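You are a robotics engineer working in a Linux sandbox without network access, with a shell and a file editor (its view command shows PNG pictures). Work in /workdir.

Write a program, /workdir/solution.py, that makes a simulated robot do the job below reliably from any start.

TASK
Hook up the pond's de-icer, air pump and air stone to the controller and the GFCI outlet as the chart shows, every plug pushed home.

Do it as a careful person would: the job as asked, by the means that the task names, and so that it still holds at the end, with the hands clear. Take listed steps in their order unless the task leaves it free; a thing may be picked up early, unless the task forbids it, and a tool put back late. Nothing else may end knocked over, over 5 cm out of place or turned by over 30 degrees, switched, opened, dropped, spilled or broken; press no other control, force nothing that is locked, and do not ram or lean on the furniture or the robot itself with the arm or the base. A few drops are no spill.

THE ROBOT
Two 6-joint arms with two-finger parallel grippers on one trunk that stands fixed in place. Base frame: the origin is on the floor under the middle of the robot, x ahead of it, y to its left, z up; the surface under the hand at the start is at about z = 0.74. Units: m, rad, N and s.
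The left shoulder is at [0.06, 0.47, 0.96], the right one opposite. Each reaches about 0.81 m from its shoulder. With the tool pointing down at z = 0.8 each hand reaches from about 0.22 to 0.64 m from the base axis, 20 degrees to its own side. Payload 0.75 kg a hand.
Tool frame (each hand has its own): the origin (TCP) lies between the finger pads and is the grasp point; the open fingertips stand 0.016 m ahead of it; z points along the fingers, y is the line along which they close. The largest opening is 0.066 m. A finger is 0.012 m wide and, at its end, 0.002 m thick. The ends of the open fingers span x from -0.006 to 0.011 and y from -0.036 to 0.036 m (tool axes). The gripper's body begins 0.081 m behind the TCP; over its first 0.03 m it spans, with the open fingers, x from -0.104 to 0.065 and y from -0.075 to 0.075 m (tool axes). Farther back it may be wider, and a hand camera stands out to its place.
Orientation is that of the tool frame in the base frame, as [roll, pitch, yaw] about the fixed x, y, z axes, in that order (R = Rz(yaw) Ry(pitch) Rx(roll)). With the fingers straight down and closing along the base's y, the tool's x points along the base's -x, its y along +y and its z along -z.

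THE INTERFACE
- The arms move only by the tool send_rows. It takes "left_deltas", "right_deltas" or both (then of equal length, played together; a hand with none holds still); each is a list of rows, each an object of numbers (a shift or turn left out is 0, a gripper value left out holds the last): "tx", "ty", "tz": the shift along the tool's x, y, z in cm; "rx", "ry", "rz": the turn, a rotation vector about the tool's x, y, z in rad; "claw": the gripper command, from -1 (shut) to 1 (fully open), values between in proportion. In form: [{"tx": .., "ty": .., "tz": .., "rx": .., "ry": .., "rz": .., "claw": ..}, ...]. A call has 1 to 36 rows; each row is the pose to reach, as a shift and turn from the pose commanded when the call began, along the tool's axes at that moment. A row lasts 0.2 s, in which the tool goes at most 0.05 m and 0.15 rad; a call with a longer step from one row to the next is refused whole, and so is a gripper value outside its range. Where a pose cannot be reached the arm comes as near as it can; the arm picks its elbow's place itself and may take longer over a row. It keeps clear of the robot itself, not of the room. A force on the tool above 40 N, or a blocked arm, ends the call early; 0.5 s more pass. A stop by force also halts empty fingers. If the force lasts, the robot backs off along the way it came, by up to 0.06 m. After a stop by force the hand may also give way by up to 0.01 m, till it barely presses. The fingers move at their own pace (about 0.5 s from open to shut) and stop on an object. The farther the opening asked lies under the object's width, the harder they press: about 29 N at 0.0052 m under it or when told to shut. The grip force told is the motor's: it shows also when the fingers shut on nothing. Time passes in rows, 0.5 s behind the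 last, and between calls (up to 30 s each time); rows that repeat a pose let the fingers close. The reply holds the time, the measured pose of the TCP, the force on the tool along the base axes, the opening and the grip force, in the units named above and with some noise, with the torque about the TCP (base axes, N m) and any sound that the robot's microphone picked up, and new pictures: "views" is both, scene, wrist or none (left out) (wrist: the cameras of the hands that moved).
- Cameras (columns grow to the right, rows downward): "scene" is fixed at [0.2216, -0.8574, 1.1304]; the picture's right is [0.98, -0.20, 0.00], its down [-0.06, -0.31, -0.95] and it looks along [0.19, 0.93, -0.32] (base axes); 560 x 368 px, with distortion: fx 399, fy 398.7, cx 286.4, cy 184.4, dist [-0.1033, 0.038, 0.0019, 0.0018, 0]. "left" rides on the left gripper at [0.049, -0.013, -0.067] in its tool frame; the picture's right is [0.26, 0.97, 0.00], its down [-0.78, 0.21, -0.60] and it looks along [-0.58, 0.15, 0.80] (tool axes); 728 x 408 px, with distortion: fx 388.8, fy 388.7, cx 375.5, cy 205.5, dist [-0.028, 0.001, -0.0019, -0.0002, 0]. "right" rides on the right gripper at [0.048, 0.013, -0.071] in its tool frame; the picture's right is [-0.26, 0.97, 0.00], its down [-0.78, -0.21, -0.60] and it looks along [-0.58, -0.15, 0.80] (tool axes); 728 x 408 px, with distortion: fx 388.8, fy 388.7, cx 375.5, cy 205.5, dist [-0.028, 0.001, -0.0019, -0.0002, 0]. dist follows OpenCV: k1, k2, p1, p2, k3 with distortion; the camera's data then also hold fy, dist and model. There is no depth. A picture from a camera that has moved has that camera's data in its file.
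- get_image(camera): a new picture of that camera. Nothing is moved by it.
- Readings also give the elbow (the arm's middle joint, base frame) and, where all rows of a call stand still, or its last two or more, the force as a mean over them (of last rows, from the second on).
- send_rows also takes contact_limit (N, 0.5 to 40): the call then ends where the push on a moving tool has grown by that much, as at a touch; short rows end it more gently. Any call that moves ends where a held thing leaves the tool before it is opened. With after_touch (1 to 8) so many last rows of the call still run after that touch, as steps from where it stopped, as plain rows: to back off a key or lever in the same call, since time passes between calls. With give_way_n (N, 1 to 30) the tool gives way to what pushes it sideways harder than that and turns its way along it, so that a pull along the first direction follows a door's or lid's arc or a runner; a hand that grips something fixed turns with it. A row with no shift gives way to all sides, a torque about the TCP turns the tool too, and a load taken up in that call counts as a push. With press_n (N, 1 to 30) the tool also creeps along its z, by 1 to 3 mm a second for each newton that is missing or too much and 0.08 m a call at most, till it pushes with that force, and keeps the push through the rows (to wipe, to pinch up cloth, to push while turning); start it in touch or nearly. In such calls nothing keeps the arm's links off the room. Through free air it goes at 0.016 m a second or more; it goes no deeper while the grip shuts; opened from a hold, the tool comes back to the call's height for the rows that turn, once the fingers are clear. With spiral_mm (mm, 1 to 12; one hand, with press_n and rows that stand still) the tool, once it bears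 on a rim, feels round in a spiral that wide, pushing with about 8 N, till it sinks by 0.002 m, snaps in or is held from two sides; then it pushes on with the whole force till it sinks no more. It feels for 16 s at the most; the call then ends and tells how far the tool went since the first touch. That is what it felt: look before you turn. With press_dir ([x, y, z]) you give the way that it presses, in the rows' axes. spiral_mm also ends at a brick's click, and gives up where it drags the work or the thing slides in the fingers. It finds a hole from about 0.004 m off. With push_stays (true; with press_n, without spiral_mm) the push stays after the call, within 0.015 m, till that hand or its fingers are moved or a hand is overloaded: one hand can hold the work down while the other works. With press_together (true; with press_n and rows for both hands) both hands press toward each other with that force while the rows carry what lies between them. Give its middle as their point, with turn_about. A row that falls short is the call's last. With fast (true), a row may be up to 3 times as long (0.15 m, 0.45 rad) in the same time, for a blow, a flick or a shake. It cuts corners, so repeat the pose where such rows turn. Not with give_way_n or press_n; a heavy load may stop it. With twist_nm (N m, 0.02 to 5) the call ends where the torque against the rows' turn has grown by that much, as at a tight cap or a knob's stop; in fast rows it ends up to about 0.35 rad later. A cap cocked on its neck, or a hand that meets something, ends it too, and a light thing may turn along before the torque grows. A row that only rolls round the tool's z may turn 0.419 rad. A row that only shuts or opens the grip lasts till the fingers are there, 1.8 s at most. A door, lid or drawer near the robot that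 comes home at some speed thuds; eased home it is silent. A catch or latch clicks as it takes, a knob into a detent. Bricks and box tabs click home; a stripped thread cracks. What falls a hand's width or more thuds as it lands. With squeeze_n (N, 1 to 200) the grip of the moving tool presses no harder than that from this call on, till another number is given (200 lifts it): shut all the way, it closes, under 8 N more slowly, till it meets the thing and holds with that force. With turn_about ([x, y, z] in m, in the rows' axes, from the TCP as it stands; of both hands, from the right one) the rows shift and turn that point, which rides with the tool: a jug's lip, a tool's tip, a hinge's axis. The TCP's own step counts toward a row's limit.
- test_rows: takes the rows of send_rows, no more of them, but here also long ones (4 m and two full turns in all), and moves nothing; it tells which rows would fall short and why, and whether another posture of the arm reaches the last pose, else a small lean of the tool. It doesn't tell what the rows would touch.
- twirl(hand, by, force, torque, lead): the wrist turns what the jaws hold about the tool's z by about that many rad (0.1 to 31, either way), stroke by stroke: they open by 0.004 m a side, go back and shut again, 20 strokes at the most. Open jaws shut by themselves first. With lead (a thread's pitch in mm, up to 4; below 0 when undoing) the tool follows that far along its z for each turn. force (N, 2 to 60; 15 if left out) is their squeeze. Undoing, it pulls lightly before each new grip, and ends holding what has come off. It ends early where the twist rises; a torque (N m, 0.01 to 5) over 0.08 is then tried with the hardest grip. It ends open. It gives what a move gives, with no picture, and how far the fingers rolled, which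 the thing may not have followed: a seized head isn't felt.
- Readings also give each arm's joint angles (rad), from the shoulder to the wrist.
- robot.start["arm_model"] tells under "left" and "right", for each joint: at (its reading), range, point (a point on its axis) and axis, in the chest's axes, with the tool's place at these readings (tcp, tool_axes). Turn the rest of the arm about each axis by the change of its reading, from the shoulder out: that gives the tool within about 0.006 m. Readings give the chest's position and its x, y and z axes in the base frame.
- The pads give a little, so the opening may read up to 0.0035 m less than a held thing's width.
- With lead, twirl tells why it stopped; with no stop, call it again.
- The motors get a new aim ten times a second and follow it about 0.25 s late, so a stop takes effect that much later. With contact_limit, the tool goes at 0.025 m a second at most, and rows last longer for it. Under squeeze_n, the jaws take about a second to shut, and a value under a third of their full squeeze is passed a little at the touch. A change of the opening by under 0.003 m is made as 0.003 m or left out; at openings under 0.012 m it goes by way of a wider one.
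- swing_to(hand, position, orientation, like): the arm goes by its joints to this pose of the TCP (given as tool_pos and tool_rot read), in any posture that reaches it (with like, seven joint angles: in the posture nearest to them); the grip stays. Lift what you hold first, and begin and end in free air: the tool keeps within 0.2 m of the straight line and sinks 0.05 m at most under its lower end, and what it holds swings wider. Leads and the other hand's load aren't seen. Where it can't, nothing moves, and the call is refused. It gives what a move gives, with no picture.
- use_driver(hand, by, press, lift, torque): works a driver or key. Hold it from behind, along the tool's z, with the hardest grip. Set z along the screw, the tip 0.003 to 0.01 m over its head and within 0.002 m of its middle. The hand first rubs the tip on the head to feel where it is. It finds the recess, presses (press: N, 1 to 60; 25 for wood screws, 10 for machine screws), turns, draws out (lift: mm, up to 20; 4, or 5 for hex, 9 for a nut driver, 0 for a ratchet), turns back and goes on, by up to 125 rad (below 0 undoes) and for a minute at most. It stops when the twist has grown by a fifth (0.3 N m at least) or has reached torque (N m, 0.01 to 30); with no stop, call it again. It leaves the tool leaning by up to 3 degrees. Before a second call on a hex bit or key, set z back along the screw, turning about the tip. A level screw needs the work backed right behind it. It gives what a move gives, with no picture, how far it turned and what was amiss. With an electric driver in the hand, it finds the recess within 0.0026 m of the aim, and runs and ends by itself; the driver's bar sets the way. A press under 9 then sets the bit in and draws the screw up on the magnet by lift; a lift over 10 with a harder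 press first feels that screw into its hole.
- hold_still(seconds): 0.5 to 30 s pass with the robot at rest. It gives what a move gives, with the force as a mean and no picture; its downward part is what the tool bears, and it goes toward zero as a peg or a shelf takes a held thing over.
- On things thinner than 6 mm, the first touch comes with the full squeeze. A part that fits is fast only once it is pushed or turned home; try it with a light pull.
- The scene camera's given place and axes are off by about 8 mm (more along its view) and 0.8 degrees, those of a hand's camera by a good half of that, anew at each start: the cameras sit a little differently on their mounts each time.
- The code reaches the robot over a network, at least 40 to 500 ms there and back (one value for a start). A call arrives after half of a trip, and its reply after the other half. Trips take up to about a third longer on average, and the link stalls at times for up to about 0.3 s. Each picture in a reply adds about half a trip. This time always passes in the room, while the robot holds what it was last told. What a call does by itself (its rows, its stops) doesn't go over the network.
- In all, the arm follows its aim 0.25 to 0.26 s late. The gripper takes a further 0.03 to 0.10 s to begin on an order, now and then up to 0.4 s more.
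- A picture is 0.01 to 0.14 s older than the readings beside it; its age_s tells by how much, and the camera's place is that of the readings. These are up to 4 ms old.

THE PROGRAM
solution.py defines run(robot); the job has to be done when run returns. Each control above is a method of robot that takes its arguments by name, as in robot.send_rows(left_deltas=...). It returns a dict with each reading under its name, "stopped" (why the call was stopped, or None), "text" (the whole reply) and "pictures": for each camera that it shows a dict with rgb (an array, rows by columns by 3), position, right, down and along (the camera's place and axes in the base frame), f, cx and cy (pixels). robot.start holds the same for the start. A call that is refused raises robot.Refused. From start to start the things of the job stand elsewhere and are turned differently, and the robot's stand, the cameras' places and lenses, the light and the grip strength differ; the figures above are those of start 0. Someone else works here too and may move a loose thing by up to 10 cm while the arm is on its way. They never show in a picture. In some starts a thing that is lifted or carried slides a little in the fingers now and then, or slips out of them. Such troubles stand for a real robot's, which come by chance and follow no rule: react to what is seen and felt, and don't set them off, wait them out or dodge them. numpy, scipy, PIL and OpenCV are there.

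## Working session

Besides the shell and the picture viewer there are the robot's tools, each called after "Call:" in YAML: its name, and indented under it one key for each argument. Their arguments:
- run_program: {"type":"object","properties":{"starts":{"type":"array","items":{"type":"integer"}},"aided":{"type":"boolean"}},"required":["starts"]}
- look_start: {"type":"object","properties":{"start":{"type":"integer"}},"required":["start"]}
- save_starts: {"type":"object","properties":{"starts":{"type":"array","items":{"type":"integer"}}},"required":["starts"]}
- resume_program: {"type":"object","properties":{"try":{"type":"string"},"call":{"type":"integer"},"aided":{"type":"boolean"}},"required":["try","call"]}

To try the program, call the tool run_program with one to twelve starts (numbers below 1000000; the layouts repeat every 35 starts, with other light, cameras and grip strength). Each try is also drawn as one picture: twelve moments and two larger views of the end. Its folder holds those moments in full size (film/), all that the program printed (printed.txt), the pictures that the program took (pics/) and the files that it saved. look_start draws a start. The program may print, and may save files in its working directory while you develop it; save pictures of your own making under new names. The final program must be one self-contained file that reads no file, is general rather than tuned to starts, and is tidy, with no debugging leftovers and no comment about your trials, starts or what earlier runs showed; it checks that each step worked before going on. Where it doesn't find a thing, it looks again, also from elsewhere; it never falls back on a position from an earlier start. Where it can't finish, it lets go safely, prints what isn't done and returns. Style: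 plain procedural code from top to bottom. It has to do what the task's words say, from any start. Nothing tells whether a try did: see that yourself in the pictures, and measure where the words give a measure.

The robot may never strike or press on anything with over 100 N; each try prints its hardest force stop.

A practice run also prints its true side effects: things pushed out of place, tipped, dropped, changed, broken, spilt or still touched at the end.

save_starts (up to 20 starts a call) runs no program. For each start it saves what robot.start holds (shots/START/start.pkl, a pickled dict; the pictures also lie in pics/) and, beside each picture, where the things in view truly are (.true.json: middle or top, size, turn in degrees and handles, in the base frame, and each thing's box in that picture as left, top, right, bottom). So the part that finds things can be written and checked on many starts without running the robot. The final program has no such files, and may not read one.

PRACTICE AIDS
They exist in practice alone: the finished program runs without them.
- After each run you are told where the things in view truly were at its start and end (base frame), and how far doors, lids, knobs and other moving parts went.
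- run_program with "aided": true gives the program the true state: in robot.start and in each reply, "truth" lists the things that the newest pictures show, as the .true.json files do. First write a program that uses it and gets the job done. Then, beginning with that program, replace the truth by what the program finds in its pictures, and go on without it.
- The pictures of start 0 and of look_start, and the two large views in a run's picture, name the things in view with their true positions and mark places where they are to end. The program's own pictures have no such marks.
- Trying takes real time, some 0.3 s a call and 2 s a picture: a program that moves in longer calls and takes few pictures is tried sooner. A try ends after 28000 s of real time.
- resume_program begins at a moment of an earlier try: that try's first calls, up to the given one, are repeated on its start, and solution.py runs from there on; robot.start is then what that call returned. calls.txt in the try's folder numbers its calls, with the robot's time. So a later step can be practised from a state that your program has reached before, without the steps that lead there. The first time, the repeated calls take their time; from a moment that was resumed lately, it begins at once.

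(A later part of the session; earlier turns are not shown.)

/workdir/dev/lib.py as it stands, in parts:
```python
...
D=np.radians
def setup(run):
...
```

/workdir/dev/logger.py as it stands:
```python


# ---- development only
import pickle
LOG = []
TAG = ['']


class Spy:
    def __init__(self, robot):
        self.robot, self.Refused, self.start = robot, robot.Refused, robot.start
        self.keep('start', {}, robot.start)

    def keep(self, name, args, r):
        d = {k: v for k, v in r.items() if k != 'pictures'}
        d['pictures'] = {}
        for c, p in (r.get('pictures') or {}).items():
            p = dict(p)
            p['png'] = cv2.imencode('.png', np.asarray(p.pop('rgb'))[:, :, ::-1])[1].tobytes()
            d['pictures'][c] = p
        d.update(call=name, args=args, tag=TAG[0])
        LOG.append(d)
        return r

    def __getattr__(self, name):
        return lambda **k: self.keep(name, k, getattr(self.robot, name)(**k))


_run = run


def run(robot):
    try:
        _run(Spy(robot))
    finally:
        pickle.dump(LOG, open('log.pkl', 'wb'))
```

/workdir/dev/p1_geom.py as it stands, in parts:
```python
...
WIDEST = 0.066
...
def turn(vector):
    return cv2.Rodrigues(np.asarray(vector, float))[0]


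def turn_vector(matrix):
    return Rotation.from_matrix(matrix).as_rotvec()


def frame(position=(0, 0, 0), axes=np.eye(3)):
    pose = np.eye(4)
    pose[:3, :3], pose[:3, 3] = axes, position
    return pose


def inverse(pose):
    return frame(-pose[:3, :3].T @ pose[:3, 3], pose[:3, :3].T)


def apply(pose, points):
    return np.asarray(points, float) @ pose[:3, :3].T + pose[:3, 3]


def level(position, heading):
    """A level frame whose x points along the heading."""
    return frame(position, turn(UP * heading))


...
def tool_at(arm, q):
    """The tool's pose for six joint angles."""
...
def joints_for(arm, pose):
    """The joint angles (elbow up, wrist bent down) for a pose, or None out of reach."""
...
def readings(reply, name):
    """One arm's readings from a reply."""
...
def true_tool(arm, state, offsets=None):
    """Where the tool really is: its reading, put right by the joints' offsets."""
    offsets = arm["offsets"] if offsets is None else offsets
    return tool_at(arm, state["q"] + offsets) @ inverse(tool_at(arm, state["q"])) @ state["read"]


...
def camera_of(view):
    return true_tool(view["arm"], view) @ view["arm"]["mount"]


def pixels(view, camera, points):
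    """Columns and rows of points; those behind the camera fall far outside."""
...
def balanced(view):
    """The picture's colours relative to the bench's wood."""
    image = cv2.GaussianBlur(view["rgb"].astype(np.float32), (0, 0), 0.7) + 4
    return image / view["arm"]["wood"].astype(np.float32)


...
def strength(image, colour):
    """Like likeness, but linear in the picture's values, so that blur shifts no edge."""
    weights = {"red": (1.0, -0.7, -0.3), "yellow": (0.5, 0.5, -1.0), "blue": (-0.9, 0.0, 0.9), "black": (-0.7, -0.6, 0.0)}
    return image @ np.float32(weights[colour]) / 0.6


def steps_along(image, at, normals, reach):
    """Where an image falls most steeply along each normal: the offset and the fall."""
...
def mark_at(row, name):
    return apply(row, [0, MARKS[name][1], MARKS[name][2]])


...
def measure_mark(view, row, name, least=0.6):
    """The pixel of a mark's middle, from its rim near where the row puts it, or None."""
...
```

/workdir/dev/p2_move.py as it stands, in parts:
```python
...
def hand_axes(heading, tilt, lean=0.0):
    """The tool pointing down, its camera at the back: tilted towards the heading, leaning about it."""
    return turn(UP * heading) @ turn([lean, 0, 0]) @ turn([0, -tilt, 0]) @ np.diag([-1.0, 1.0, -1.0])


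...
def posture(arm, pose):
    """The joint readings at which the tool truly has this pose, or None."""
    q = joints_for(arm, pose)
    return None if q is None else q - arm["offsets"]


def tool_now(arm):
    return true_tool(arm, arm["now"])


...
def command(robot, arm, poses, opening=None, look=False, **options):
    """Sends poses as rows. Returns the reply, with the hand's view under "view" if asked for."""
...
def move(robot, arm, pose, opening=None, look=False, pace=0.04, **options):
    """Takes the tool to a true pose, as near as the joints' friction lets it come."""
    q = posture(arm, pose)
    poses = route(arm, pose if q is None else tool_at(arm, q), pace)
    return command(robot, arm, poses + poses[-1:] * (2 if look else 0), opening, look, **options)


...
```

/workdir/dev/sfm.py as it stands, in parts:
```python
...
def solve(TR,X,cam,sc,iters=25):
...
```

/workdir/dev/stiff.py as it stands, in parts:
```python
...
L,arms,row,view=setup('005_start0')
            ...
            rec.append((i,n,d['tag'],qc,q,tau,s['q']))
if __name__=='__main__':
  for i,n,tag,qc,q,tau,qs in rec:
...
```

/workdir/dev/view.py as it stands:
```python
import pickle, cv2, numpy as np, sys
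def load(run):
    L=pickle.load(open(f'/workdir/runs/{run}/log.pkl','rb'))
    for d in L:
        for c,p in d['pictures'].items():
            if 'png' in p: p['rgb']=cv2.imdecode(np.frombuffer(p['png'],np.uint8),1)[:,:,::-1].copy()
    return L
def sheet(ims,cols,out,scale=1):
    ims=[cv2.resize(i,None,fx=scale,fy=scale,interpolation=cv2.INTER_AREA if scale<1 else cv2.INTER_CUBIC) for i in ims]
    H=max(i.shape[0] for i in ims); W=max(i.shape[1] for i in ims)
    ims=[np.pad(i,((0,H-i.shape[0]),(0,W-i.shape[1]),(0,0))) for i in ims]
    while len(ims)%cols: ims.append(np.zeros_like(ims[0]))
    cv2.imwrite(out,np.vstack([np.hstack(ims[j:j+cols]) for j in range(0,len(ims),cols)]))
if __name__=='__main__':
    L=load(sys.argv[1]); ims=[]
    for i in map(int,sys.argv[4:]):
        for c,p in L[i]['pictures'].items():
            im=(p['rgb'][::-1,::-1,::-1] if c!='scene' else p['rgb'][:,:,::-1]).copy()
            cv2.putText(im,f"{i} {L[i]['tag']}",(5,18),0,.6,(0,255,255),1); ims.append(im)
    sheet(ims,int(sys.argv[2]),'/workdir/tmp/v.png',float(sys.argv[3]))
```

```bash
cd /workdir; sed -n '155,162p' runs/005_start0/calls.txt | cut -c1-200
OMP_NUM_THREADS=1 python3 - <<'E'
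exec(open('/workdir/dev/stiff.py').read().replace("__name__=='__main__'","False"))
a=arms['left']
r=[x for x in rec if x[0]==159][0]
s=f'''
ROW=np.array({np.round(row,6).tolist()})
def resumed(robot):
    st=readings(robot.start,'left')
    arm=dict(name='left',side=1.0,shoulder=np.array({a['shoulder'].tolist()}),offsets=np.array({np.round(a['offsets'],6).tolist()}),mount=np.array({np.round(a['mount'],6).tolist()}),now=st,wood=np.array({a['wood'].tolist()}),shade=None)
    arm['aim']=tool_at(arm,np.array({np.round(r[3],6).tolist()}))
    return arm
'''
open('/workdir/dev/r159.py','w').write(s)
E
cat > dev/e4.py <<'E'

def extra(r):
    return {k: v for k, v in r.items() if not k.startswith(('left_', 'right_', 'chest', 'left joints', 'right joints')) and k not in ('text', 'pictures', 'truth', 'view', 'short', 'time_s') and v is not None}
STIFF = np.array([44, 265, 220, 72, 140, 10.])
def jac(arm,q):
    T=tool_at(arm,q); J=[]
    for j in range(6):
        d=np.zeros(6); d[j]=1e-5; T2=tool_at(arm,q+d)
        J.append(np.r_[T2[:3,3]-T[:3,3],turn_vector(T2[:3,:3]@T[:3,:3].T)]/1e-5)
    return np.array(J).T
def tru(r):
    return [(x['centre'],x.get('yaw'),x.get('tilt')) for x in r.get('truth',[]) if x['name']=='red plug' and x['centre'][1]<0.3]
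def run(robot):
    np.set_printoptions(precision=1, suppress=True, linewidth=170)
    arm = resumed(robot); row = ROW
    plug = level((0.467, 0.107, 0.771), np.radians(-1))
    hold = inverse(tool_now(arm)) @ plug
    sock = frame(mark_at(row, 'HEATER'), row[:3, :3]); sock[:3,3]=[0.506,0.105,0.777]
    at = lambda d: sock @ frame((-d, 0, 0)) @ inverse(hold)
    def show(tag, r):
        p = inverse(sock) @ tool_now(arm) @ hold
        print(tag, p[:3, 3] * 1e3, np.degrees(turn_vector(p[:3,:3])), arm['now']['force'], arm['now']['width'], tru(r), extra(r))
    lag = np.array([0, -0.019, -0.006, -0.002, -0.002, 0.001])
    dead = np.array([0.002, 0.013, 0.007, 0.003, 0.003, 0.002])
    last = joints_for(arm, arm['now']['read'])
    for d in (0.036, 0.034, 0.032, 0.030, 0.028, 0.026, 0.024, 0.022):
        q = posture(arm, at(d))
        r = command(robot, arm, [tool_at(arm, q + lag + dead * np.sign(q - last))]); last = q
        show(d, r)
    for F in (2, 4, 6, 8, 10, 12, 14, 16, 18, 20, 22, 24, 26, 28, 30):
        d = -(inverse(sock) @ tool_now(arm) @ hold)[0, 3]
        q = posture(arm, at(d - 0.001))
        J = jac(arm, q)
        way = np.sign(np.linalg.solve(J, np.r_[row[:3, 0], 0, 0, 0]))
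        goal = q + lag + dead * way + J[:3].T @ (F * row[:3, 0]) / STIFF
        q0 = joints_for(arm, arm['aim'])
        r = command(robot, arm, [tool_at(arm, q0 + t * (goal - q0)) for t in (0.34, 0.67, 1, 1, 1)], look=F % 8 == 0)
        show(F, r)
        if r['short']: break
    q0 = joints_for(arm, arm['aim']); goal = joints_for(arm, arm['now']['read']) + lag
    r = command(robot, arm, [tool_at(arm, q0 + t * (goal - q0)) for t in np.linspace(0.1, 1, 10)]); show('relax', r)
    r = command(robot, arm, [arm['aim']] * 3, opening=0.03, look=True); show('open', r)
    a = tool_now(arm); move(robot, arm, frame(a[:3, 3] + [-0.01, 0, 0.04], a[:3, :3]), pace=0.015)
    r = move(robot, arm, frame((0.44, 0.17, 0.83), hand_axes(np.radians(-70), np.radians(10))), opening=WIDEST, look=True); show('end', r)
E
cd dev; cat p1_geom.py p2_move.py r159.py e4.py logger.py > ../solution.py
```

```text
155 305.4 s send_rows
156 306.5 s send_rows
157 307.5 s send_rows
158 308.6 s send_rows
159 309.6 s send_rows
160 310.9 s send_rows
161 312.0 s send_rows
162 313.1 s send_rows
```

Call:
resume_program:
  try: "005_start0"
  call: 159
  aided: true

```text
start 0: the program ran to its end; ended at 344 s after 20 calls; force stops 0; side effects: none; picture: runs/006_start0/film.png
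truly, at the start (base frame, m): red lead middle [0.404, 0.309, 0.744]; red plug middle [0.418, 0.525, 0.749], turned 0.0 degrees; red plug middle [0.416, 0.093, 0.749], turned 180.0 degrees; black lead middle [0.466, 0.3, 0.744]; black plug middle [0.478, 0.487, 0.752], turned -3.0 degrees; black plug middle [0.461, 0.117, 0.749], turned 177.0 degrees; blue hose middle [0.263, -0.134, 0.743]; blue plug middle [0.234, 0.035, 0.747], turned 13.0 degrees; blue plug middle [0.314, -0.299, 0.747], turned -167.0 degrees; yellow lead middle [0.48, -0.218, 0.743]; yellow plug middle [0.475, -0.054, 0.746], turned 3.0 degrees; yellow plug middle [0.491, -0.383, 0.746], turned -177.0 degrees
truly, at the end (base frame, m): red lead middle [0.365, 0.248, 0.747]; red plug middle [0.387, 0.443, 0.749], turned -14.0 degrees; red plug middle [0.48, 0.098, 0.768], turned -124.0 degrees; black lead middle [0.466, 0.3, 0.744]; black plug middle [0.462, 0.117, 0.749], turned 177.0 degrees; blue hose middle [0.263, -0.134, 0.743]; blue plug middle [0.234, 0.035, 0.747], turned 13.0 degrees; blue plug middle [0.314, -0.299, 0.747], turned -167.0 degrees; yellow lead middle [0.48, -0.218, 0.743]; yellow plug middle [0.475, -0.054, 0.746], turned 3.0 degrees; yellow plug middle [0.491, -0.383, 0.746], turned -177.0 degrees; chart middle [0.77, 0.02, 0.873], turned -90.0 degrees
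0.036 [-36.8   0.7  -1.8] [ 0.  -0.1 -0. ] [-3.8  3.9  0.6] 0.0168 [([0.469, 0.106, 0.775], -90.0, 90)] {}
0.034 [-36.1   0.5  -2.5] [0. 0. 0.] [-4.6  4.3  1. ] 0.0168 [([0.47, 0.106, 0.774], -90.0, 90)] {}
0.032 [-32.9   1.4  -3. ] [ 0.1  0.  -0.1] [-3.7  5.1  0.6] 0.0168 [([0.473, 0.107, 0.774], -90.0, 90)] {}
0.03 [-30.8   0.9  -2.5] [ 0.1  0.  -0.1] [-4.7  4.6  0.3] 0.0168 [([0.475, 0.106, 0.774], -90.0, 90)] {}
0.028 [-29.5   1.3  -1.9] [ 0.1 -0.1 -0.1] [-4.4  5.4  0.3] 0.0168 [([0.477, 0.107, 0.775], -90.0, 90)] {}
0.026 [-27.2   0.2  -2.1] [ 0.1  0.  -0.1] [-5.3  5.6  1.1] 0.0168 [([0.479, 0.106, 0.775], -90.0, 90)] {}
0.024 [-27.2  -0.3  -2.3] [ 0.1  0.1 -0.3] [-6.7  5.3  1.3] 0.0168 [([0.479, 0.105, 0.774], -90.0, 90)] {}
0.022 [-27.1  -1.2  -3.1] [ 0.2  0.4 -0.2] [-8.   5.1  2.4] 0.0168 [([0.479, 0.104, 0.774], -90.0, 89)] {}
2 [-27.1  -1.2  -3.1] [ 0.2  0.4 -0.4] [-3.9  0.   0. ] 0.0168 [([0.479, 0.104, 0.774], -90.0, 89)] {}
4 [-27.1  -1.3  -3.2] [ 0.2  0.4 -0.4] [-5.8 -1.5  2.7] 0.0168 [([0.479, 0.104, 0.774], -90.0, 89)] {}
6 [-27.1  -1.3  -3.2] [ 0.3  0.4 -0.4] [-9.9  0.4 -0.8] 0.0168 [([0.479, 0.104, 0.773], -90.0, 89)] {}
8 [-27.1  -1.5  -3.2] [ 0.3  0.4 -0.5] [-13.1  -0.4   0. ] 0.0168 [([0.479, 0.104, 0.774], -90.0, 89)] {}
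10 [-27.   -1.2  -3. ] [ 0.3  0.6 -0.3] [-14.7  -1.3   2.5] 0.0168 [([0.479, 0.105, 0.774], -90.0, 89)] {}
12 [-27.1  -1.2  -3. ] [ 0.2  0.6 -0.1] [-17.4  -2.2   2. ] 0.0168 [([0.479, 0.105, 0.774], -90.0, 89)] {}
14 [-27.1  -1.3  -3. ] [ 0.2  0.6 -0.1] [-22.7  -0.7   3.1] 0.0168 [([0.479, 0.105, 0.774], -90.0, 89)] {}
16 [-27.4   0.9  -3.5] [ 0.5  0.9 -0.1] [-2.7  3.4 -1.2] 0.0168 [([0.479, 0.106, 0.773], -90.0, 89)] {'stopped': 'stopped in row 5 (left hand): the arm was blocked; the commanded pose is now the measured one', 'stops so far': 1, 'stopped in row 5 (left hand)': 'the arm was blocked; the commanded pose is now the measured one'}
relax [-26.9  -2.2  -2.7] [ 0.   0.6 -0.3] [-1.5 -0.2 -2.6] 0.0168 [([0.479, 0.103, 0.774], -90.0, 90)] {'stops so far': 1}
open [-26.8  -2.5  -2. ] [-0.   0.5 -0.3] [ 2.2 -1.7 -2.8] 0.0297 [([0.48, 0.101, 0.768], -119.0, 93)] {'stops so far': 1}
end [-69.   66.5  39. ] [  5.1   8.9 -70.7] [ 6.3 -3.5 -1.7] 0.0657 [([0.48, 0.098, 0.768], -124.0, 94)] {'stops so far': 1}
```

```bash
cd /workdir; cat > dev/shape.py <<'E'
exec(open('/workdir/dev/lib.py').read())
def barrel(*rings):
    a=np.linspace(0,2*np.pi,20,endpoint=False)
    return np.vstack([np.column_stack([np.full(20,x),r*np.cos(a),r*np.sin(a)]) for x,r in rings])/1000
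def block(back,front,wide,high,round_,z=0):
    dirs=np.array([(x,y,z_) for x in (-1,0,1) for y in (-1,0,1) for z_ in (-1,0,1) if (x,y,z_)!=(0,0,0)],float)
    dirs/=np.linalg.norm(dirs,axis=1,keepdims=True)
    return np.array([np.array([x,y,z_+z])+round_*d for x in (back+round_,front-round_) for y in (round_-wide/2,wide/2-round_) for z_ in (round_-high/2,high/2-round_) for d in dirs])/1000
def outline(view,camera,parts,hiders=()):
    hulls=[]
    for part in list(parts)+list(hiders):
        at=pixels(view,camera,part).astype(np.float32)
        order=cv2.convexHull(at,returnPoints=False)[:,0]
        hulls.append((part[order],at[order]))
    P,N=[],[]
    for i,(corners,at) in enumerate(hulls[:len(parts)]):
        run=np.roll(at,-1,0)-at; length=np.linalg.norm(run,axis=1)+1e-9; gone=np.r_[0,np.cumsum(length)]
        s=np.arange(0.5,gone[-1],2.0); k=np.searchsorted(gone,s)-1; t=((s-gone[k])/length[k])[:,None]
        keep=[all(cv2.pointPolygonTest(o[1],(float(u),float(v)),True)<-1.5 for j,o in enumerate(hulls) if j!=i) for u,v in at[k]+t*run[k]]
        P.append((corners[k]+t*(np.roll(corners,-1,0)-corners)[k])[keep]); N.append((run[k][:,::-1]*[1,-1]/length[k,None])[keep])
    return np.vstack(P),np.vstack(N)
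E
cat > dev/shapefit.py <<'E'
exec(open('/workdir/dev/shape.py').read())
L,arms,row,view=setup('005_start0')
P={'mains':((0.478,0.487,.752),87,11),'red':((0.418,0.525,.749),90,15),'iec':((0.461,0.117,.749),-93,14),'yellow':((0.491,-0.383,.746),-87,15),'blue':((0.314,-0.299,.747),-77,14)}
def model(kind,p):
    if kind in('red','yellow','blue'):
        r,ln,c1,c2,r1,r2=p
        return [barrel((0,r-c1),(-c1,r),(-ln+c2,r),(-ln,r-c2)),barrel((-ln,r1),(-ln-10,r2))]
    if kind=='mains':
        w,h,ln,c,r1,r2=p
        return [block(-ln,0,w,h,c),barrel((-ln,r1),(-ln-10,r2))]
    w,h,ln,c,r1,r2,nl,nw,nh=p
    return [block(-ln,0,w,h,c),barrel((-ln,r1),(-ln-10,r2)),block(-2,nl,nw,nh,0.7)]
P0={'red':[9,30,1,2,4.5,3],'yellow':[6.5,30,1,1.5,4.5,3],'blue':[7.5,30,1,2,4.5,3],'mains':[25,24,30,2,4.5,3],'iec':[22,18,30,2,4.5,3,12,16,10]}
ims=[]
for kind,(c,h,front) in P.items():
    vs=[view(i) for i,d in enumerate(L) if d['pictures'] and d['tag']==kind]
    col=kind if kind in('red','yellow','blue') else 'black'
    imgs=[strength(balanced(v),col) for v in vs]; cams=[camera_of(v) for v in vs]
    pose0=level(np.add(c,[0.004,0,.0015]),D(h))@frame((front/1000,0,0))
    x=np.r_[np.zeros(4),P0[kind],np.zeros(2*len(vs))]; n=len(P0[kind])
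    pose=lambda x: pose0@level(x[:3]/1000,x[3]/100)
    def signed(x,k,seen):
        parts=model(kind,x[4:4+n]); rel=inverse(pose(x))@cams[k]
        hs=[cv2.convexHull((pixels(vs[k],rel,p)+x[4+n+2*k:6+n+2*k]).astype(np.float32)) for p in parts]
        return np.array([max(cv2.pointPolygonTest(h_,(float(u),float(v)),True) for h_ in hs) for u,v in seen])
    for it,reach in enumerate((12,8,4,3,3)):
        S=[]
        for k,v in enumerate(vs):
            rel=inverse(pose(x))@cams[k]
            pts,N=outline(v,rel,model(kind,x[4:4+n]),[barrel((-39,3.5),(-60,5))])
            at=pixels(v,rel,pts)+x[4+n+2*k:6+n+2*k]; o,f=steps_along(imgs[k],at,N,reach)
            S.append((at+o[:,None]*N)[f>0.15])
        def mis(x): return np.concatenate([signed(x,k,S[k]) for k in range(len(vs))]+[x[4+n:]*0.3,(x[4:4+n]-P0[kind])*(10 if it<2 else 0.3)])
        def J(x):
            return np.array([(mis(x+0.05*e)-mis(x-0.05*e))/0.1 for e in np.eye(len(x))]).T
        r=least_squares(mis,x,J,loss='cauchy',f_scale=0.15*reach,max_nfev=8); x=r.x
    print(kind,'shift',x[:4],'dims',x[4:4+n],'px',x[4+n:],'med',np.median(abs(r.fun)), 'front-mine minus truth centre',(pose(x)[:3,3]-c)*1e3)
    for k,v in enumerate(vs):
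        rel=inverse(pose(x))@cams[k]; pts,N=outline(v,rel,model(kind,x[4:4+n])); at=pixels(v,rel,pts)+x[4+n+2*k:6+n+2*k]
        m=np.int32(at.mean(0)); im=cv2.getRectSubPix(v['rgb'][:,:,::-1].copy(),(200,130),tuple(map(float,m))); im=cv2.resize((255*(im/255.)**.6).astype(np.uint8),None,fx=2,fy=2,interpolation=cv2.INTER_CUBIC)
        for p in (at-m+[99.5,64.5])*2+0.5: cv2.circle(im,tuple(np.int32(np.round(p))),0,(0,255,0),-1)
        ims.append(im)
sheet(ims,4,'/workdir/tmp/v.png')
E
OMP_NUM_THREADS=1 python3 dev/shapefit.py
```

```text
mains shift [-2.26  1.8  -0.62  1.25] dims [24.09 23.42 28.9   2.71  4.54  3.12] px [-0.21  4.57  0.59 -0.3  -2.71 -2.65  4.83 -1.56] med 0.1722479848827944 front-mine minus truth centre [2.66 8.82 0.88]
red shift [-1.26  0.85  0.28 -0.03] dims [ 8.83 29.8   0.88  2.2   4.5   3.1 ] px [-1.25 -0.38  0.49 -4.45  1.02 -4.18  0.44 -2.19] med 0.1382737799751473 front-mine minus truth centre [ 3.15 13.74  1.78]
iec shift [ 0.83  0.45 -3.14  1.02] dims [20.84 17.03 28.47  2.26  4.7   3.1  12.43 15.01  9.72] px [ 2.24  3.68  2.51  1.96  4.73 -3.01 -5.26 -0.47] med 0.1946567489454832 front-mine minus truth centre [  3.67 -14.83  -1.64]
yellow shift [-0.87  1.84 -0.96 -0.27] dims [ 6.34 29.41  0.66  2.05  4.48  3.1 ] px [ 2.58 -0.43 -1.27 -5.23 -1.47 -5.01 -0.44 -3.67] med 0.1345240526060106 front-mine minus truth centre [  6.57 -14.02   0.54]
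blue shift [-0.78  1.48 -2.08  0.74] dims [ 7.45 29.91  0.87  2.13  4.6   3.21] px [ 1.55 -0.55 -0.05 -1.13 -1.85 -0.74  0.98 -0.38] med 0.15707723054978956 front-mine minus truth centre [  8.42 -12.55  -0.58]
```

View /workdir/tmp/v.png

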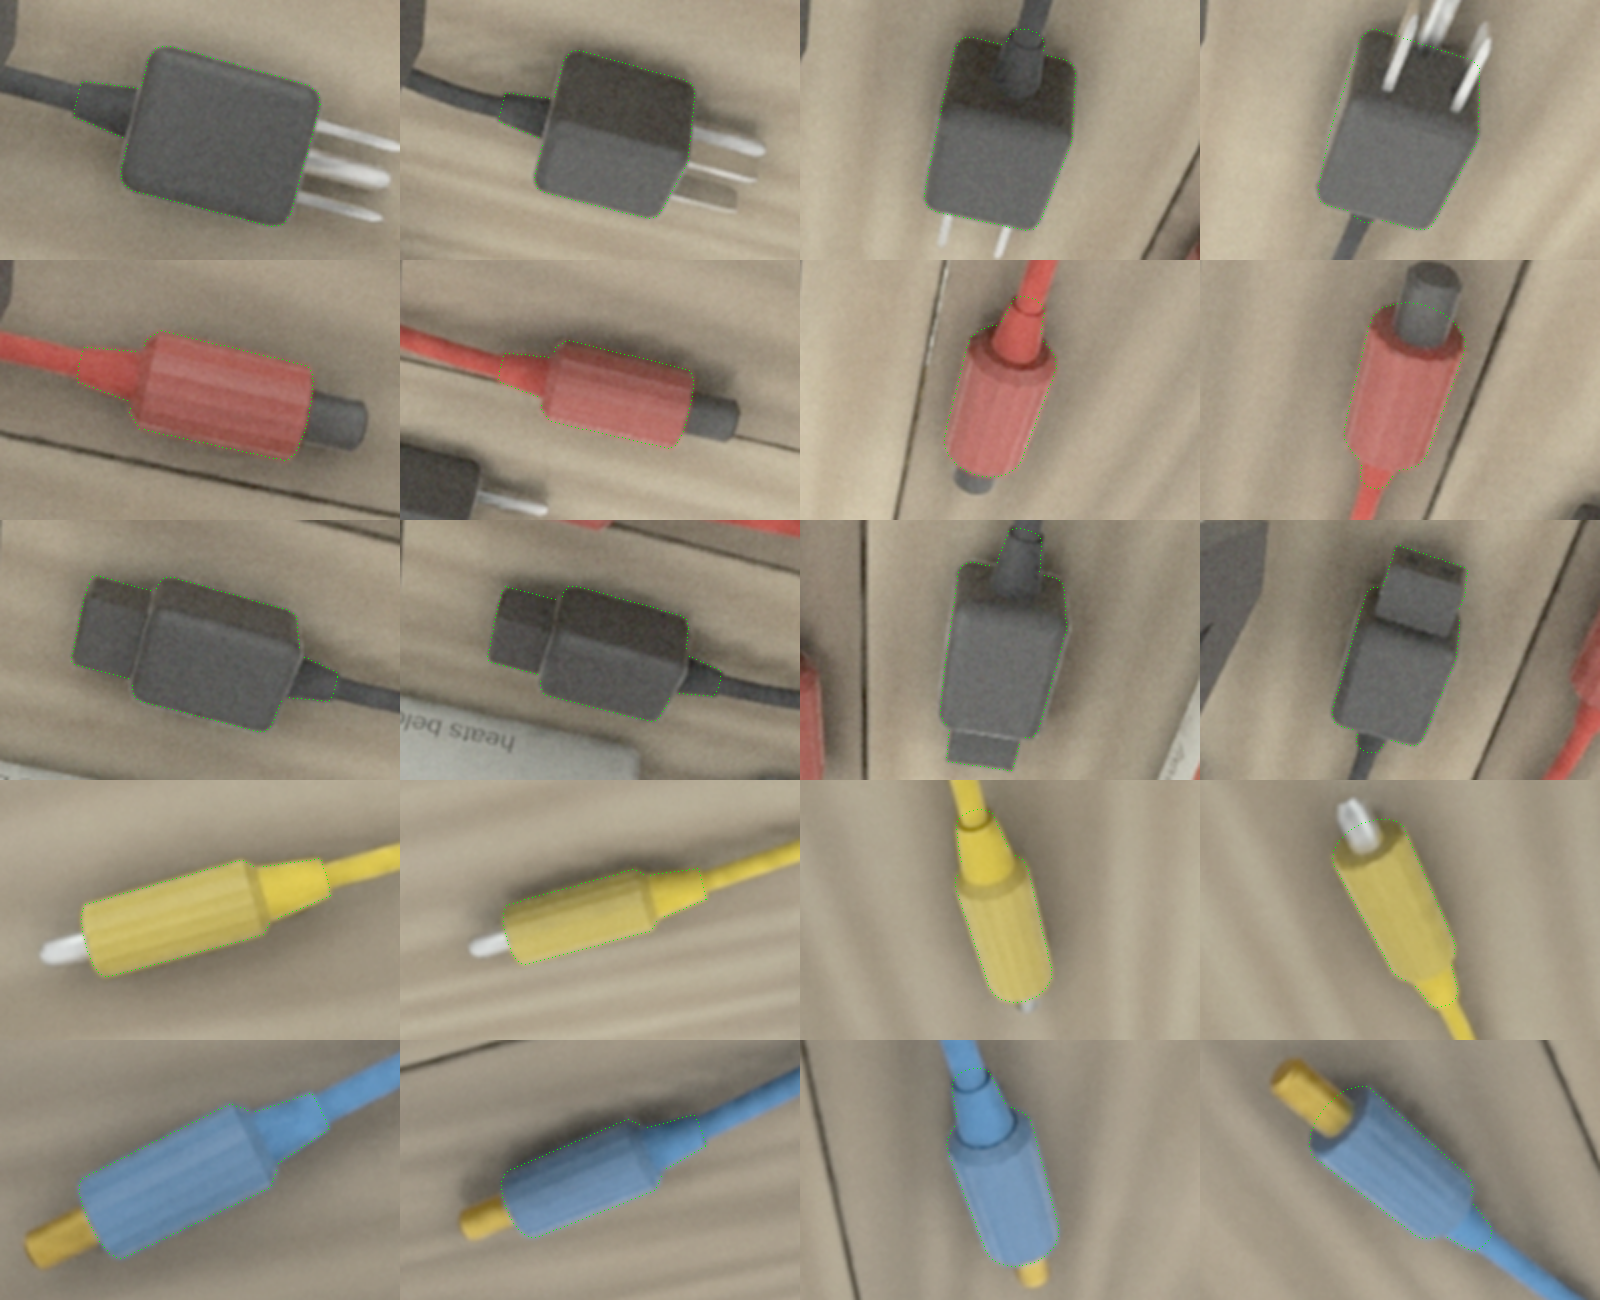

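```bash
cd /workdir; cat > dev/inhand.py <<'E'
exec(open('/workdir/dev/shape.py').read())
L,arms,row,view=setup('005_start0')
parts=[barrel((0,8.1),(-0.9,8.95),(-27.8,8.95),(-30,6.8)),barrel((-30,4.5),(-40,3.1))]
def fit(v,pose,free=(0,1,2,4,5),reaches=(12,8,4,3)):
    img=strength(balanced(v),'red'); cam=camera_of(v)
    for reach in reaches:
        rel=inverse(pose)@cam
        pts,N=outline(v,rel,parts,[barrel((-39,3.5),(-60,5))]); at=pixels(v,rel,pts); o,f=steps_along(img,at,N,reach)
        o2,f2=steps_along(-img,at,N,reach)
        g=f>0.08; seen=at+o[:,None]*N
        def P(x):
            y=np.zeros(6); y[list(free)]=x; return pose@frame(y[:3],turn(y[3:]))
        r=least_squares(lambda x: np.r_[((pixels(v,cam,apply(P(x),pts[g]))-seen[g])*N[g]).sum(1),x*np.array([200,200,200,10,10,10])[list(free)]],np.zeros(len(free)),loss='cauchy',f_scale=0.12*reach,x_scale=1e-3)
        pose=P(r.x)
    return pose,np.mean(abs(r.fun)<0.7),pixels(v,cam,apply(pose,pts))
plug=level((0.416,0.093,0.749),D(-90))@frame((0.014,0,0))
v=view(136); p,q,at=fit(v,level((0.419,0.093,0.749),D(-90))@frame((0.014,0,0)),(0,1,2,5)); print('on bench',p[:3,3]*1e3,q)
hold=inverse(true_tool(arms['left'],view(145)))@p
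print(hold[:3,3]*1e3)
ims=[]
sock=frame(mark_at(row,'HEATER'),row[:3,:3]); print(sock[:3,3]*1e3)
for i in (145,146,147,153,159,165,171,177,183,185,187):
    v=view(i); T=true_tool(arms['left'],v)
    if i in (183,185,187): hold=inverse(T)@p
    p,q,at=fit(v,T@hold); hold=inverse(T)@p
    m=measure_mark(v,row,'HEATER',0.3)
    rel=inverse(sock)@p
    print(i,'hold',hold[:3,3]*1e3,np.degrees(turn_vector(hand_axes(0,D(20))@hold[:3,:3])),'rel',rel[:3,3]*1e3,np.degrees(turn_vector(rel[:3,:3])),round(q,2),None if m is None else m-pixels(v,camera_of(v),sock[:3,3]))
    ring=pixels(v,camera_of(v),apply(sock,barrel((0,17),(0,6))))
    c=np.int32(at.mean(0))+[0,20]; im=cv2.getRectSubPix(v['rgb'][:,:,::-1].copy(),(160,220),tuple(map(float,c))); im=cv2.resize((255*(im/255.)**.6).astype(np.uint8),None,fx=2,fy=2,interpolation=cv2.INTER_CUBIC)
    for a in (np.vstack([at,ring])-c+[79.5,109.5])*2+0.5: cv2.circle(im,tuple(np.int32(np.round(a))),1,(0,255,0),-1)
    ims.append(im[::-1,::-1])
sheet(ims,6,'/workdir/tmp/v.png')
E
OMP_NUM_THREADS=1 python3 dev/inhand.py
```

```text
on bench [421.41  78.95 747.06] 1.0
[-10.48   6.22  15.92]
[510.11 105.23 775.57]
145 hold [-4.7   3.23  8.3 ] [ 0.16 -3.67 -2.69] rel [-91.61 -18.14 -23.32] [ -2.95  -2.93 -93.25] 0.48 None
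146 hold [-3.3   2.38  1.75] [ -0.14 -27.05  -6.4 ] rel [-96.87  -9.48  14.35] [-21.97 -19.05 -94.56] 0.43 [0.47 1.17]
147 hold [  4.87  -0.46 -18.98] [  0.5  -58.97 -13.54] rel [-87.97   0.38  40.96] [  0.61 -58.43 -14.3 ] 0.59 [-0.63  0.99]
153 hold [  8.38  -1.63 -23.16] [  1.55 -63.03 -16.46] rel [-66.84  -3.13  29.47] [  0.9  -63.18 -17.17] 0.63 [-1.39  0.44]
159 hold [ 13.77  -2.12 -31.62] [  1.85 -60.75 -16.35] rel [-62.74  -0.16  29.66] [  1.93 -60.24 -16.84] 0.58 [-1.41  1.27]
165 hold [ 16.44  -2.66 -37.12] [  2.95 -50.95 -14.97] rel [-55.56  -1.61  42.18] [  2.5  -51.12 -15.4 ] 0.57 None
171 hold [ 16.21  -2.4  -36.1 ] [  3.17 -47.8  -14.37] rel [-49.43  -3.02  40.94] [  3.05 -47.19 -14.63] 0.52 None
177 hold [ 16.27  -3.05 -40.8 ] [  2.17 -47.63 -12.49] rel [-48.03  -4.94  42.83] [  2.68 -45.83 -12.81] 0.44 None
183 hold [ 28.58  -4.87 -54.11] [  4.22 -50.77 -18.37] rel [-55.23  -6.84  48.33] [  4.83 -48.21 -19.29] 0.45 None
185 hold [ 25.89  -6.39 -57.78] [  4.85 -50.8  -20.37] rel [-54.73  -7.15  48.62] [  5.85 -47.68 -21.28] 0.25 [-0.86  1.5 ]
187 hold [-60.24 -39.53  24.09] [ 24.34 -47.14  -7.27] rel [-28.38 -32.54  31.58] [ 12.44 -50.89 -35.72] 0.45 [-0.18  1.34]
```

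View /workdir/tmp/v.png

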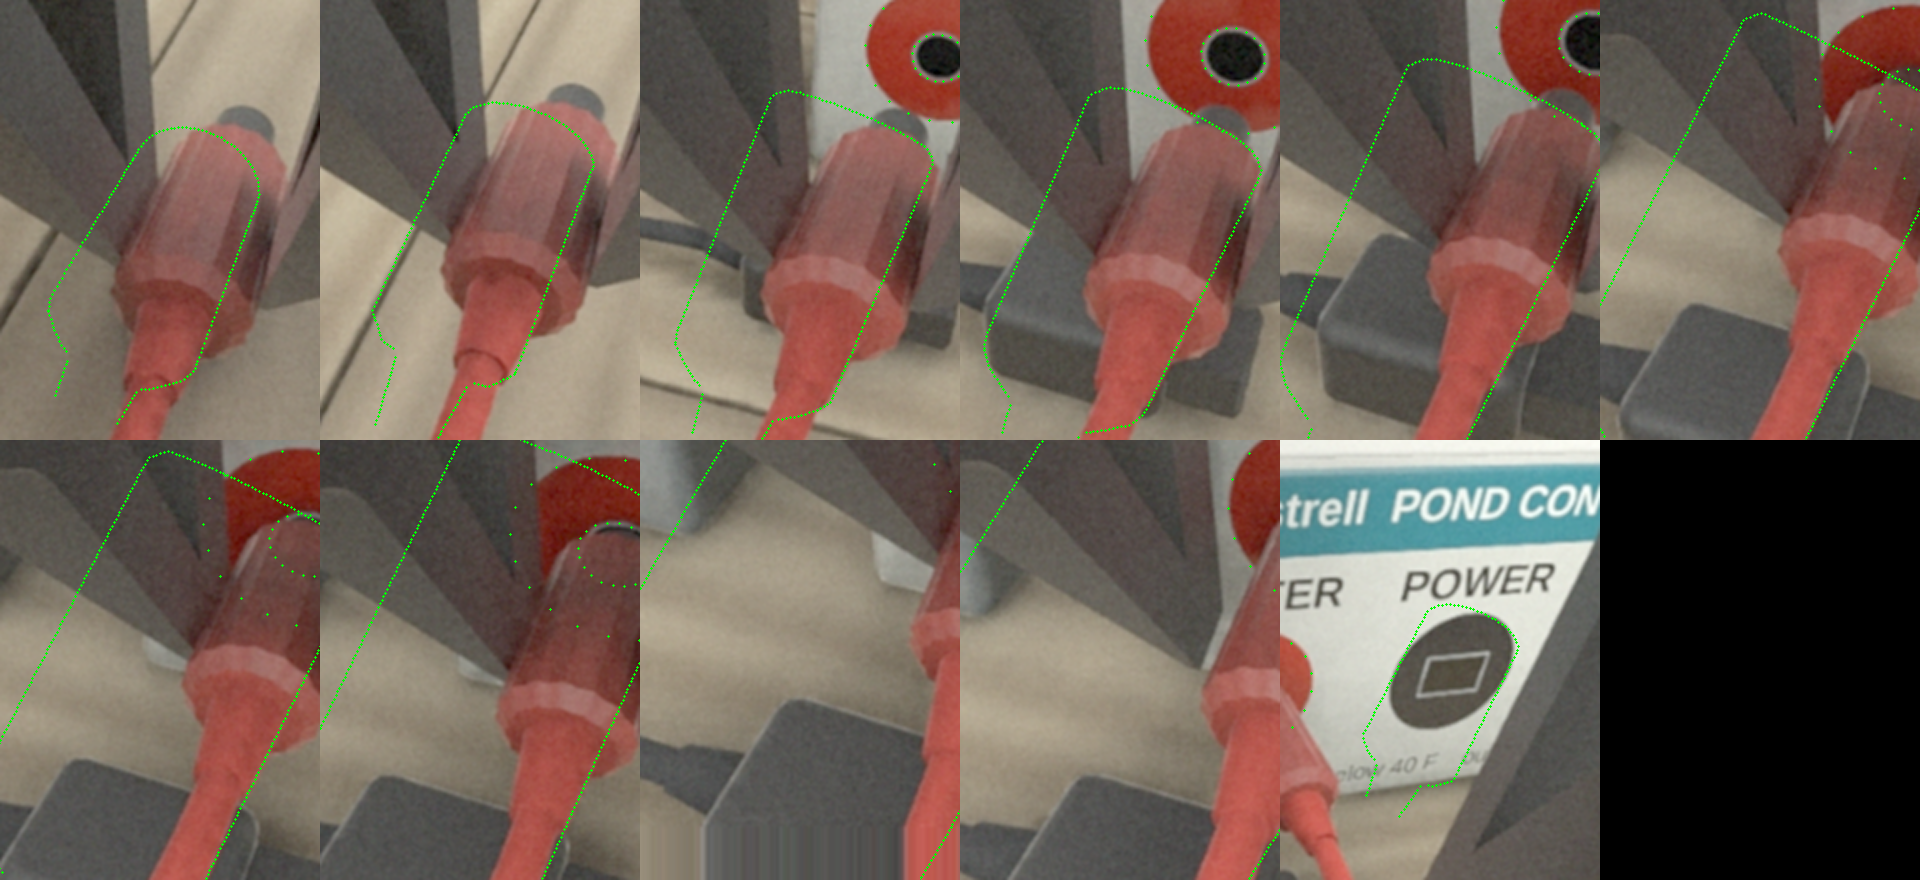

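```bash
cd /workdir; sed -i 's/^print(hold\[:3,3\]\*1e3)/hold[1,3]=0; hold[:3,:3]=hand_axes(0,D(20)).T/' dev/inhand.py; sed -i 's/    p,q,at=fit(v,T@hold); hold=inverse(T)@p/    p,q,at=fit(v,T@hold if i!=187 else sock@frame((-0.005,0,0)),(0,1,2,4,5) if i!=187 else (0,2,4,5),(20,12,8,4,3) if i in (145,183) else (8,4,3)); hold=inverse(T)@p/' dev/inhand.py; OMP_NUM_THREADS=1 python3 dev/inhand.py
```

```text
on bench [421.41  78.95 747.06] 1.0
[510.11 105.23 775.57]
145 hold [-11.22   0.14  15.69] [-0.01 -0.42  0.25] rel [-94.81 -26.77 -28.03] [ -0.49  -0.23 -90.35] 0.69 None
146 hold [-10.98   0.14  15.37] [-0.01  0.    0.28] rel [-99.45 -21.09   3.97] [ -0.18   2.34 -89.95] 0.72 [0.47 1.17]
147 hold [-10.95   0.    15.35] [-0.01 -0.07 -0.14] rel [-61.59   0.83  13.88] [ 0.49  0.43 -0.71] 0.72 [-0.63  0.99]
153 hold [-10.93  -0.05  15.25] [-0.01 -0.36 -0.21] rel [-35.48  -2.14   0.03] [-0.2  -0.46 -1.11] 0.68 [-1.39  0.44]
159 hold [-11.04  -0.03  15.31] [-0.02 -1.16 -0.25] rel [-23.66   1.92  -6.27] [ 0.34 -0.68 -0.59] 0.63 [-1.41  1.27]
165 hold [-11.94  -1.11  16.53] [-0.   -2.58 -3.  ] rel [-10.45  -0.67   1.56] [-0.24 -2.69 -3.56] 0.46 None
171 hold [-12.33  -1.31  16.34] [-0.09 -6.39 -3.79] rel [-5.09 -2.07  0.94] [-0.06 -5.77 -4.03] 0.55 None
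177 hold [-11.81  -1.16  13.08] [ -0.33 -13.88  -2.89] rel [-4.47 -2.51  0.5 ] [  0.37 -12.14  -2.97] 0.49 None
183 hold [-4.66 -0.02  6.85] [-1.08 -8.53  0.71] rel [-5.08 -1.27  0.39] [ 0.17 -6.13  0.29] 0.64 None
185 hold [-7.07 -0.87  2.92] [-1.5  -8.42 -0.21] rel [-5.33 -0.32  0.51] [ 0.2  -5.56 -0.41] 0.84 [-0.86  1.5 ]
187 hold [-54.86   0.41  55.9 ] [ 0.47 -7.8  31.96] rel [-4.2   0.01  0.09] [-0.01 -6.19  2.05] 0.82 [-0.18  1.34]
```

View /workdir/tmp/v.png

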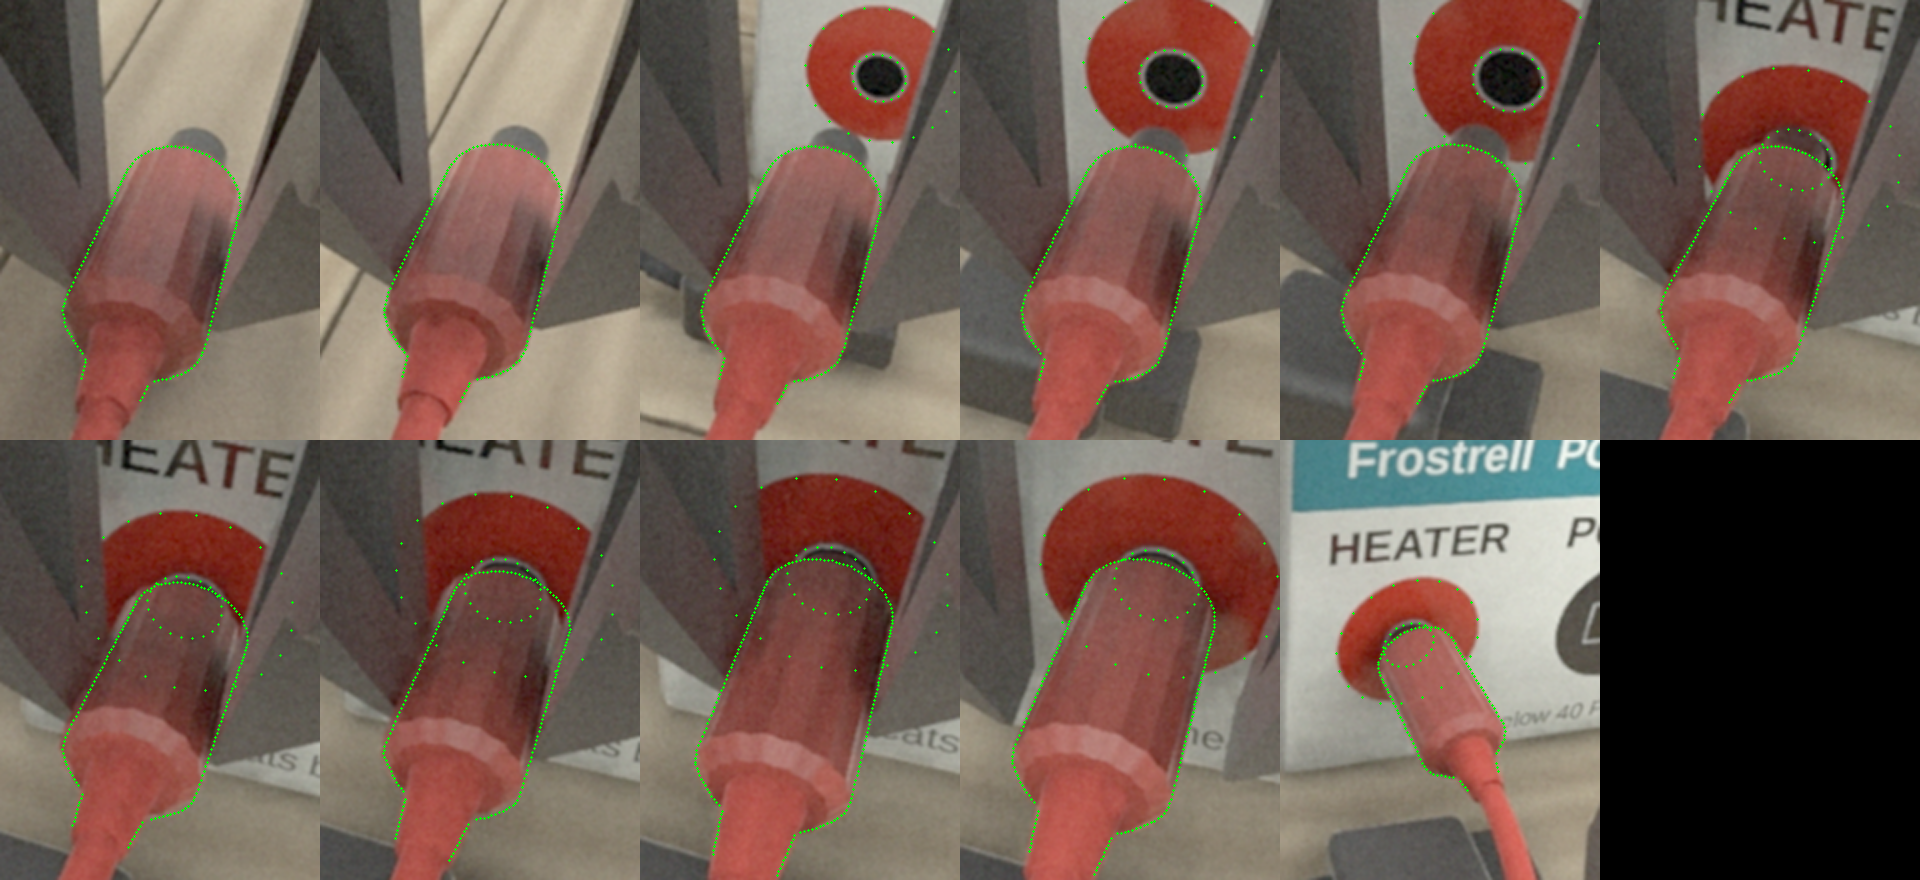

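```bash
cd /workdir; cat > dev/stiff2.py <<'E'
exec(open('/workdir/dev/lib.py').read())
exec(open('/workdir/dev/r159.py').read())
exec(open('/workdir/dev/e4.py').read().split('def run')[0])
L=load(sys.argv[1])
class R: start=L[0]
arm=resumed(R); aim=arm['aim']; n='left'
for i,d in enumerate(L[1:],1):
    if 'left_deltas' not in d['args']: continue
    r=d['args'][n+'_deltas'][-1]
    aim=aim@frame(np.array([r['tx'],r['ty'],r['tz']])/100,turn([r['rx'],r['ry'],r['rz']]))
    s=readings(d,n); qc=joints_for(arm,aim); q=joints_for(arm,s['read'])
    F=np.array(d.get(n+'_mean force',d[n+'_force']))
    print(i,np.round((qc-q)*1e3),jac(arm,q).T@np.r_[F,d[n+'_ft_torque']],F,np.round((aim[:3,3]-s['read'][:3,3])*1e3))
    if d['stopped']: aim=s['read']
E
OMP_NUM_THREADS=1 python3 dev/stiff2.py 006_start0
python3 - <<'E'
s=open('/workdir/dev/e4.py').read()
s=s.replace("""    plug = level((0.467, 0.107, 0.771), np.radians(-1))
    hold = inverse(tool_now(arm)) @ plug
""","""    hold = frame((-0.011, 0, 0.0153), hand_axes(0, np.radians(20)).T)
""").replace("; sock[:3,3]=[0.506,0.105,0.777]","").replace("(0.036, 0.034, 0.032, 0.030, 0.028, 0.026, 0.024, 0.022)","(0.022, 0.020, 0.018, 0.016, 0.014, 0.012, 0.010, 0.008)").replace("[44,","[70,").replace("lag = np.array([0, -0.019, -0.006, -0.002, -0.002, 0.001])","lag = np.array([-0.001, -0.019, -0.008, -0.002, -0.002, 0.001])")
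s=s.replace("    for d in (0.022","    bias = np.zeros(3)\n    for d in (0.024, 0.023, 0.022").replace("        q = posture(arm, at(d))\n","        q = posture(arm, frame(bias) @ at(d))\n").replace("        show(d, r)\n","        show(d, r)\n        if d > 0.013: bias -= 0.4 * (inverse(sock) @ tool_now(arm) @ hold)[:3, 3] * [0, 1, 1]\n")
open('/workdir/dev/e4.py','w').write(s)
E
cd dev; cat p1_geom.py p2_move.py r159.py e4.py logger.py > ../solution.py
```

```text
1 [ -2.  -6. -21.   5.   9.  -1.] [-0.16  0.6   1.7   0.11  0.98 -0.06] [-3.8  3.9  0.6] [ 5. -4.  9.]
2 [ -4.  -6. -23.   4.   9.  -8.] [-0.04  0.44  1.78  0.23  1.01 -0.01] [-4.6  4.3  1. ] [ 6. -3. 10.]
3 [ -2.  -7. -22.   5.   9.  -4.] [-0.71  0.65  1.88 -0.01  1.1  -0.03] [-3.7  5.1  0.6] [ 5. -4. 10.]
4 [ -2.  -8. -19.   4.   7.  -3.] [-0.14  0.91  2.1   0.16  1.15 -0.05] [-4.7  4.6  0.3] [ 5. -4. 10.]
5 [ -3.  -4. -26.   7.  11.  -7.] [-0.58  0.94  2.2   0.05  1.22 -0.05] [-4.4  5.4  0.3] [ 6. -4.  9.]
6 [ -4.  -8. -18.   4.   6.  -3.] [-0.43  0.63  2.21  0.16  1.35  0.03] [-5.3  5.6  1.1] [ 5. -3.  9.]
7 [ -6.  -5. -24.   3.   8.  -4.] [ 0.27  0.6   2.36  0.32  1.36 -0.01] [-6.7  5.3  1.3] [ 7. -3. 10.]
8 [ -9.  -6. -23.  -1.   3.  -4.] [ 0.82  0.18  2.33  0.45  1.48 -0.01] [-8.   5.1  2.4] [ 9. -2. 10.]
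9 [-20. -16.  -7.  -8.  -5.   9.] [ 1.59 -0.15  0.67  0.48  0.37  0.  ] [-4.43  0.1   1.19] [12.  5. 12.]
10 [-37. -17.  -9. -12.  -6.   8.] [ 2.78 -0.01  0.86  0.75  0.47 -0.03] [-6.15 -1.32  1.28] [19. 12. 13.]
11 [-54. -19. -10. -14.  -9.   9.] [ 3.87  1.05  2.43  1.14  0.98 -0.19] [-10.59   0.51   0.44] [26. 18. 15.]
12 [-70. -19. -13. -18.  -9.  11.] [ 4.83  1.44  2.9   1.55  1.2  -0.11] [-12.61  -0.28   0.24] [33. 25. 16.]
13 [-86. -21. -11. -25. -16.  12.] [ 5.71  1.37  3.26  1.76  1.52 -0.09] [-14.95  -0.54   1.  ] [40. 32. 17.]
14 [-102.  -22.  -13.  -30.  -17.   10.] [ 7.08  1.26  3.56  2.3   1.61 -0.08] [-17.75  -1.27   1.66] [46. 39. 18.]
15 [-119.  -23.  -15.  -33.  -19.   10.] [ 8.51  1.27  4.27  2.59  2.   -0.16] [-21.75  -1.04   2.53] [53. 47. 20.]
16 [-133.  -23.  -20.  -37.  -24.   12.] [ 9.5   1.83  4.62  2.97  1.82 -0.03] [-23.74  -1.9    1.17] [60. 52. 22.]
17 [ -2. -19.  -3.  -4.   6.   2.] [ 0.68  1.54  1.02  0.33  0.11 -0.02] [-1.5 -0.2 -2.6] [ 4. -1. 12.]
18 [ -3. -19.  -2.  -3.   5.   2.] [ 0.16  1.19  0.29  0.15 -0.15  0.03] [ 0.94 -1.32 -2.47] [ 4. -1. 11.]
19 [  2. -24.  10.   3.   8.   0.] [ 0.01  0.26 -1.34 -0.18 -1.15 -0.02] [ 4.4 -3.8 -2.2] [-2.  0. 10.]
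20 [ -4. -17.   8.  -8.   3.   2.] [-0.02  0.12 -1.81  0.05 -1.18 -0.01] [ 5.36 -4.21 -1.91] [1. 3. 6.]
```

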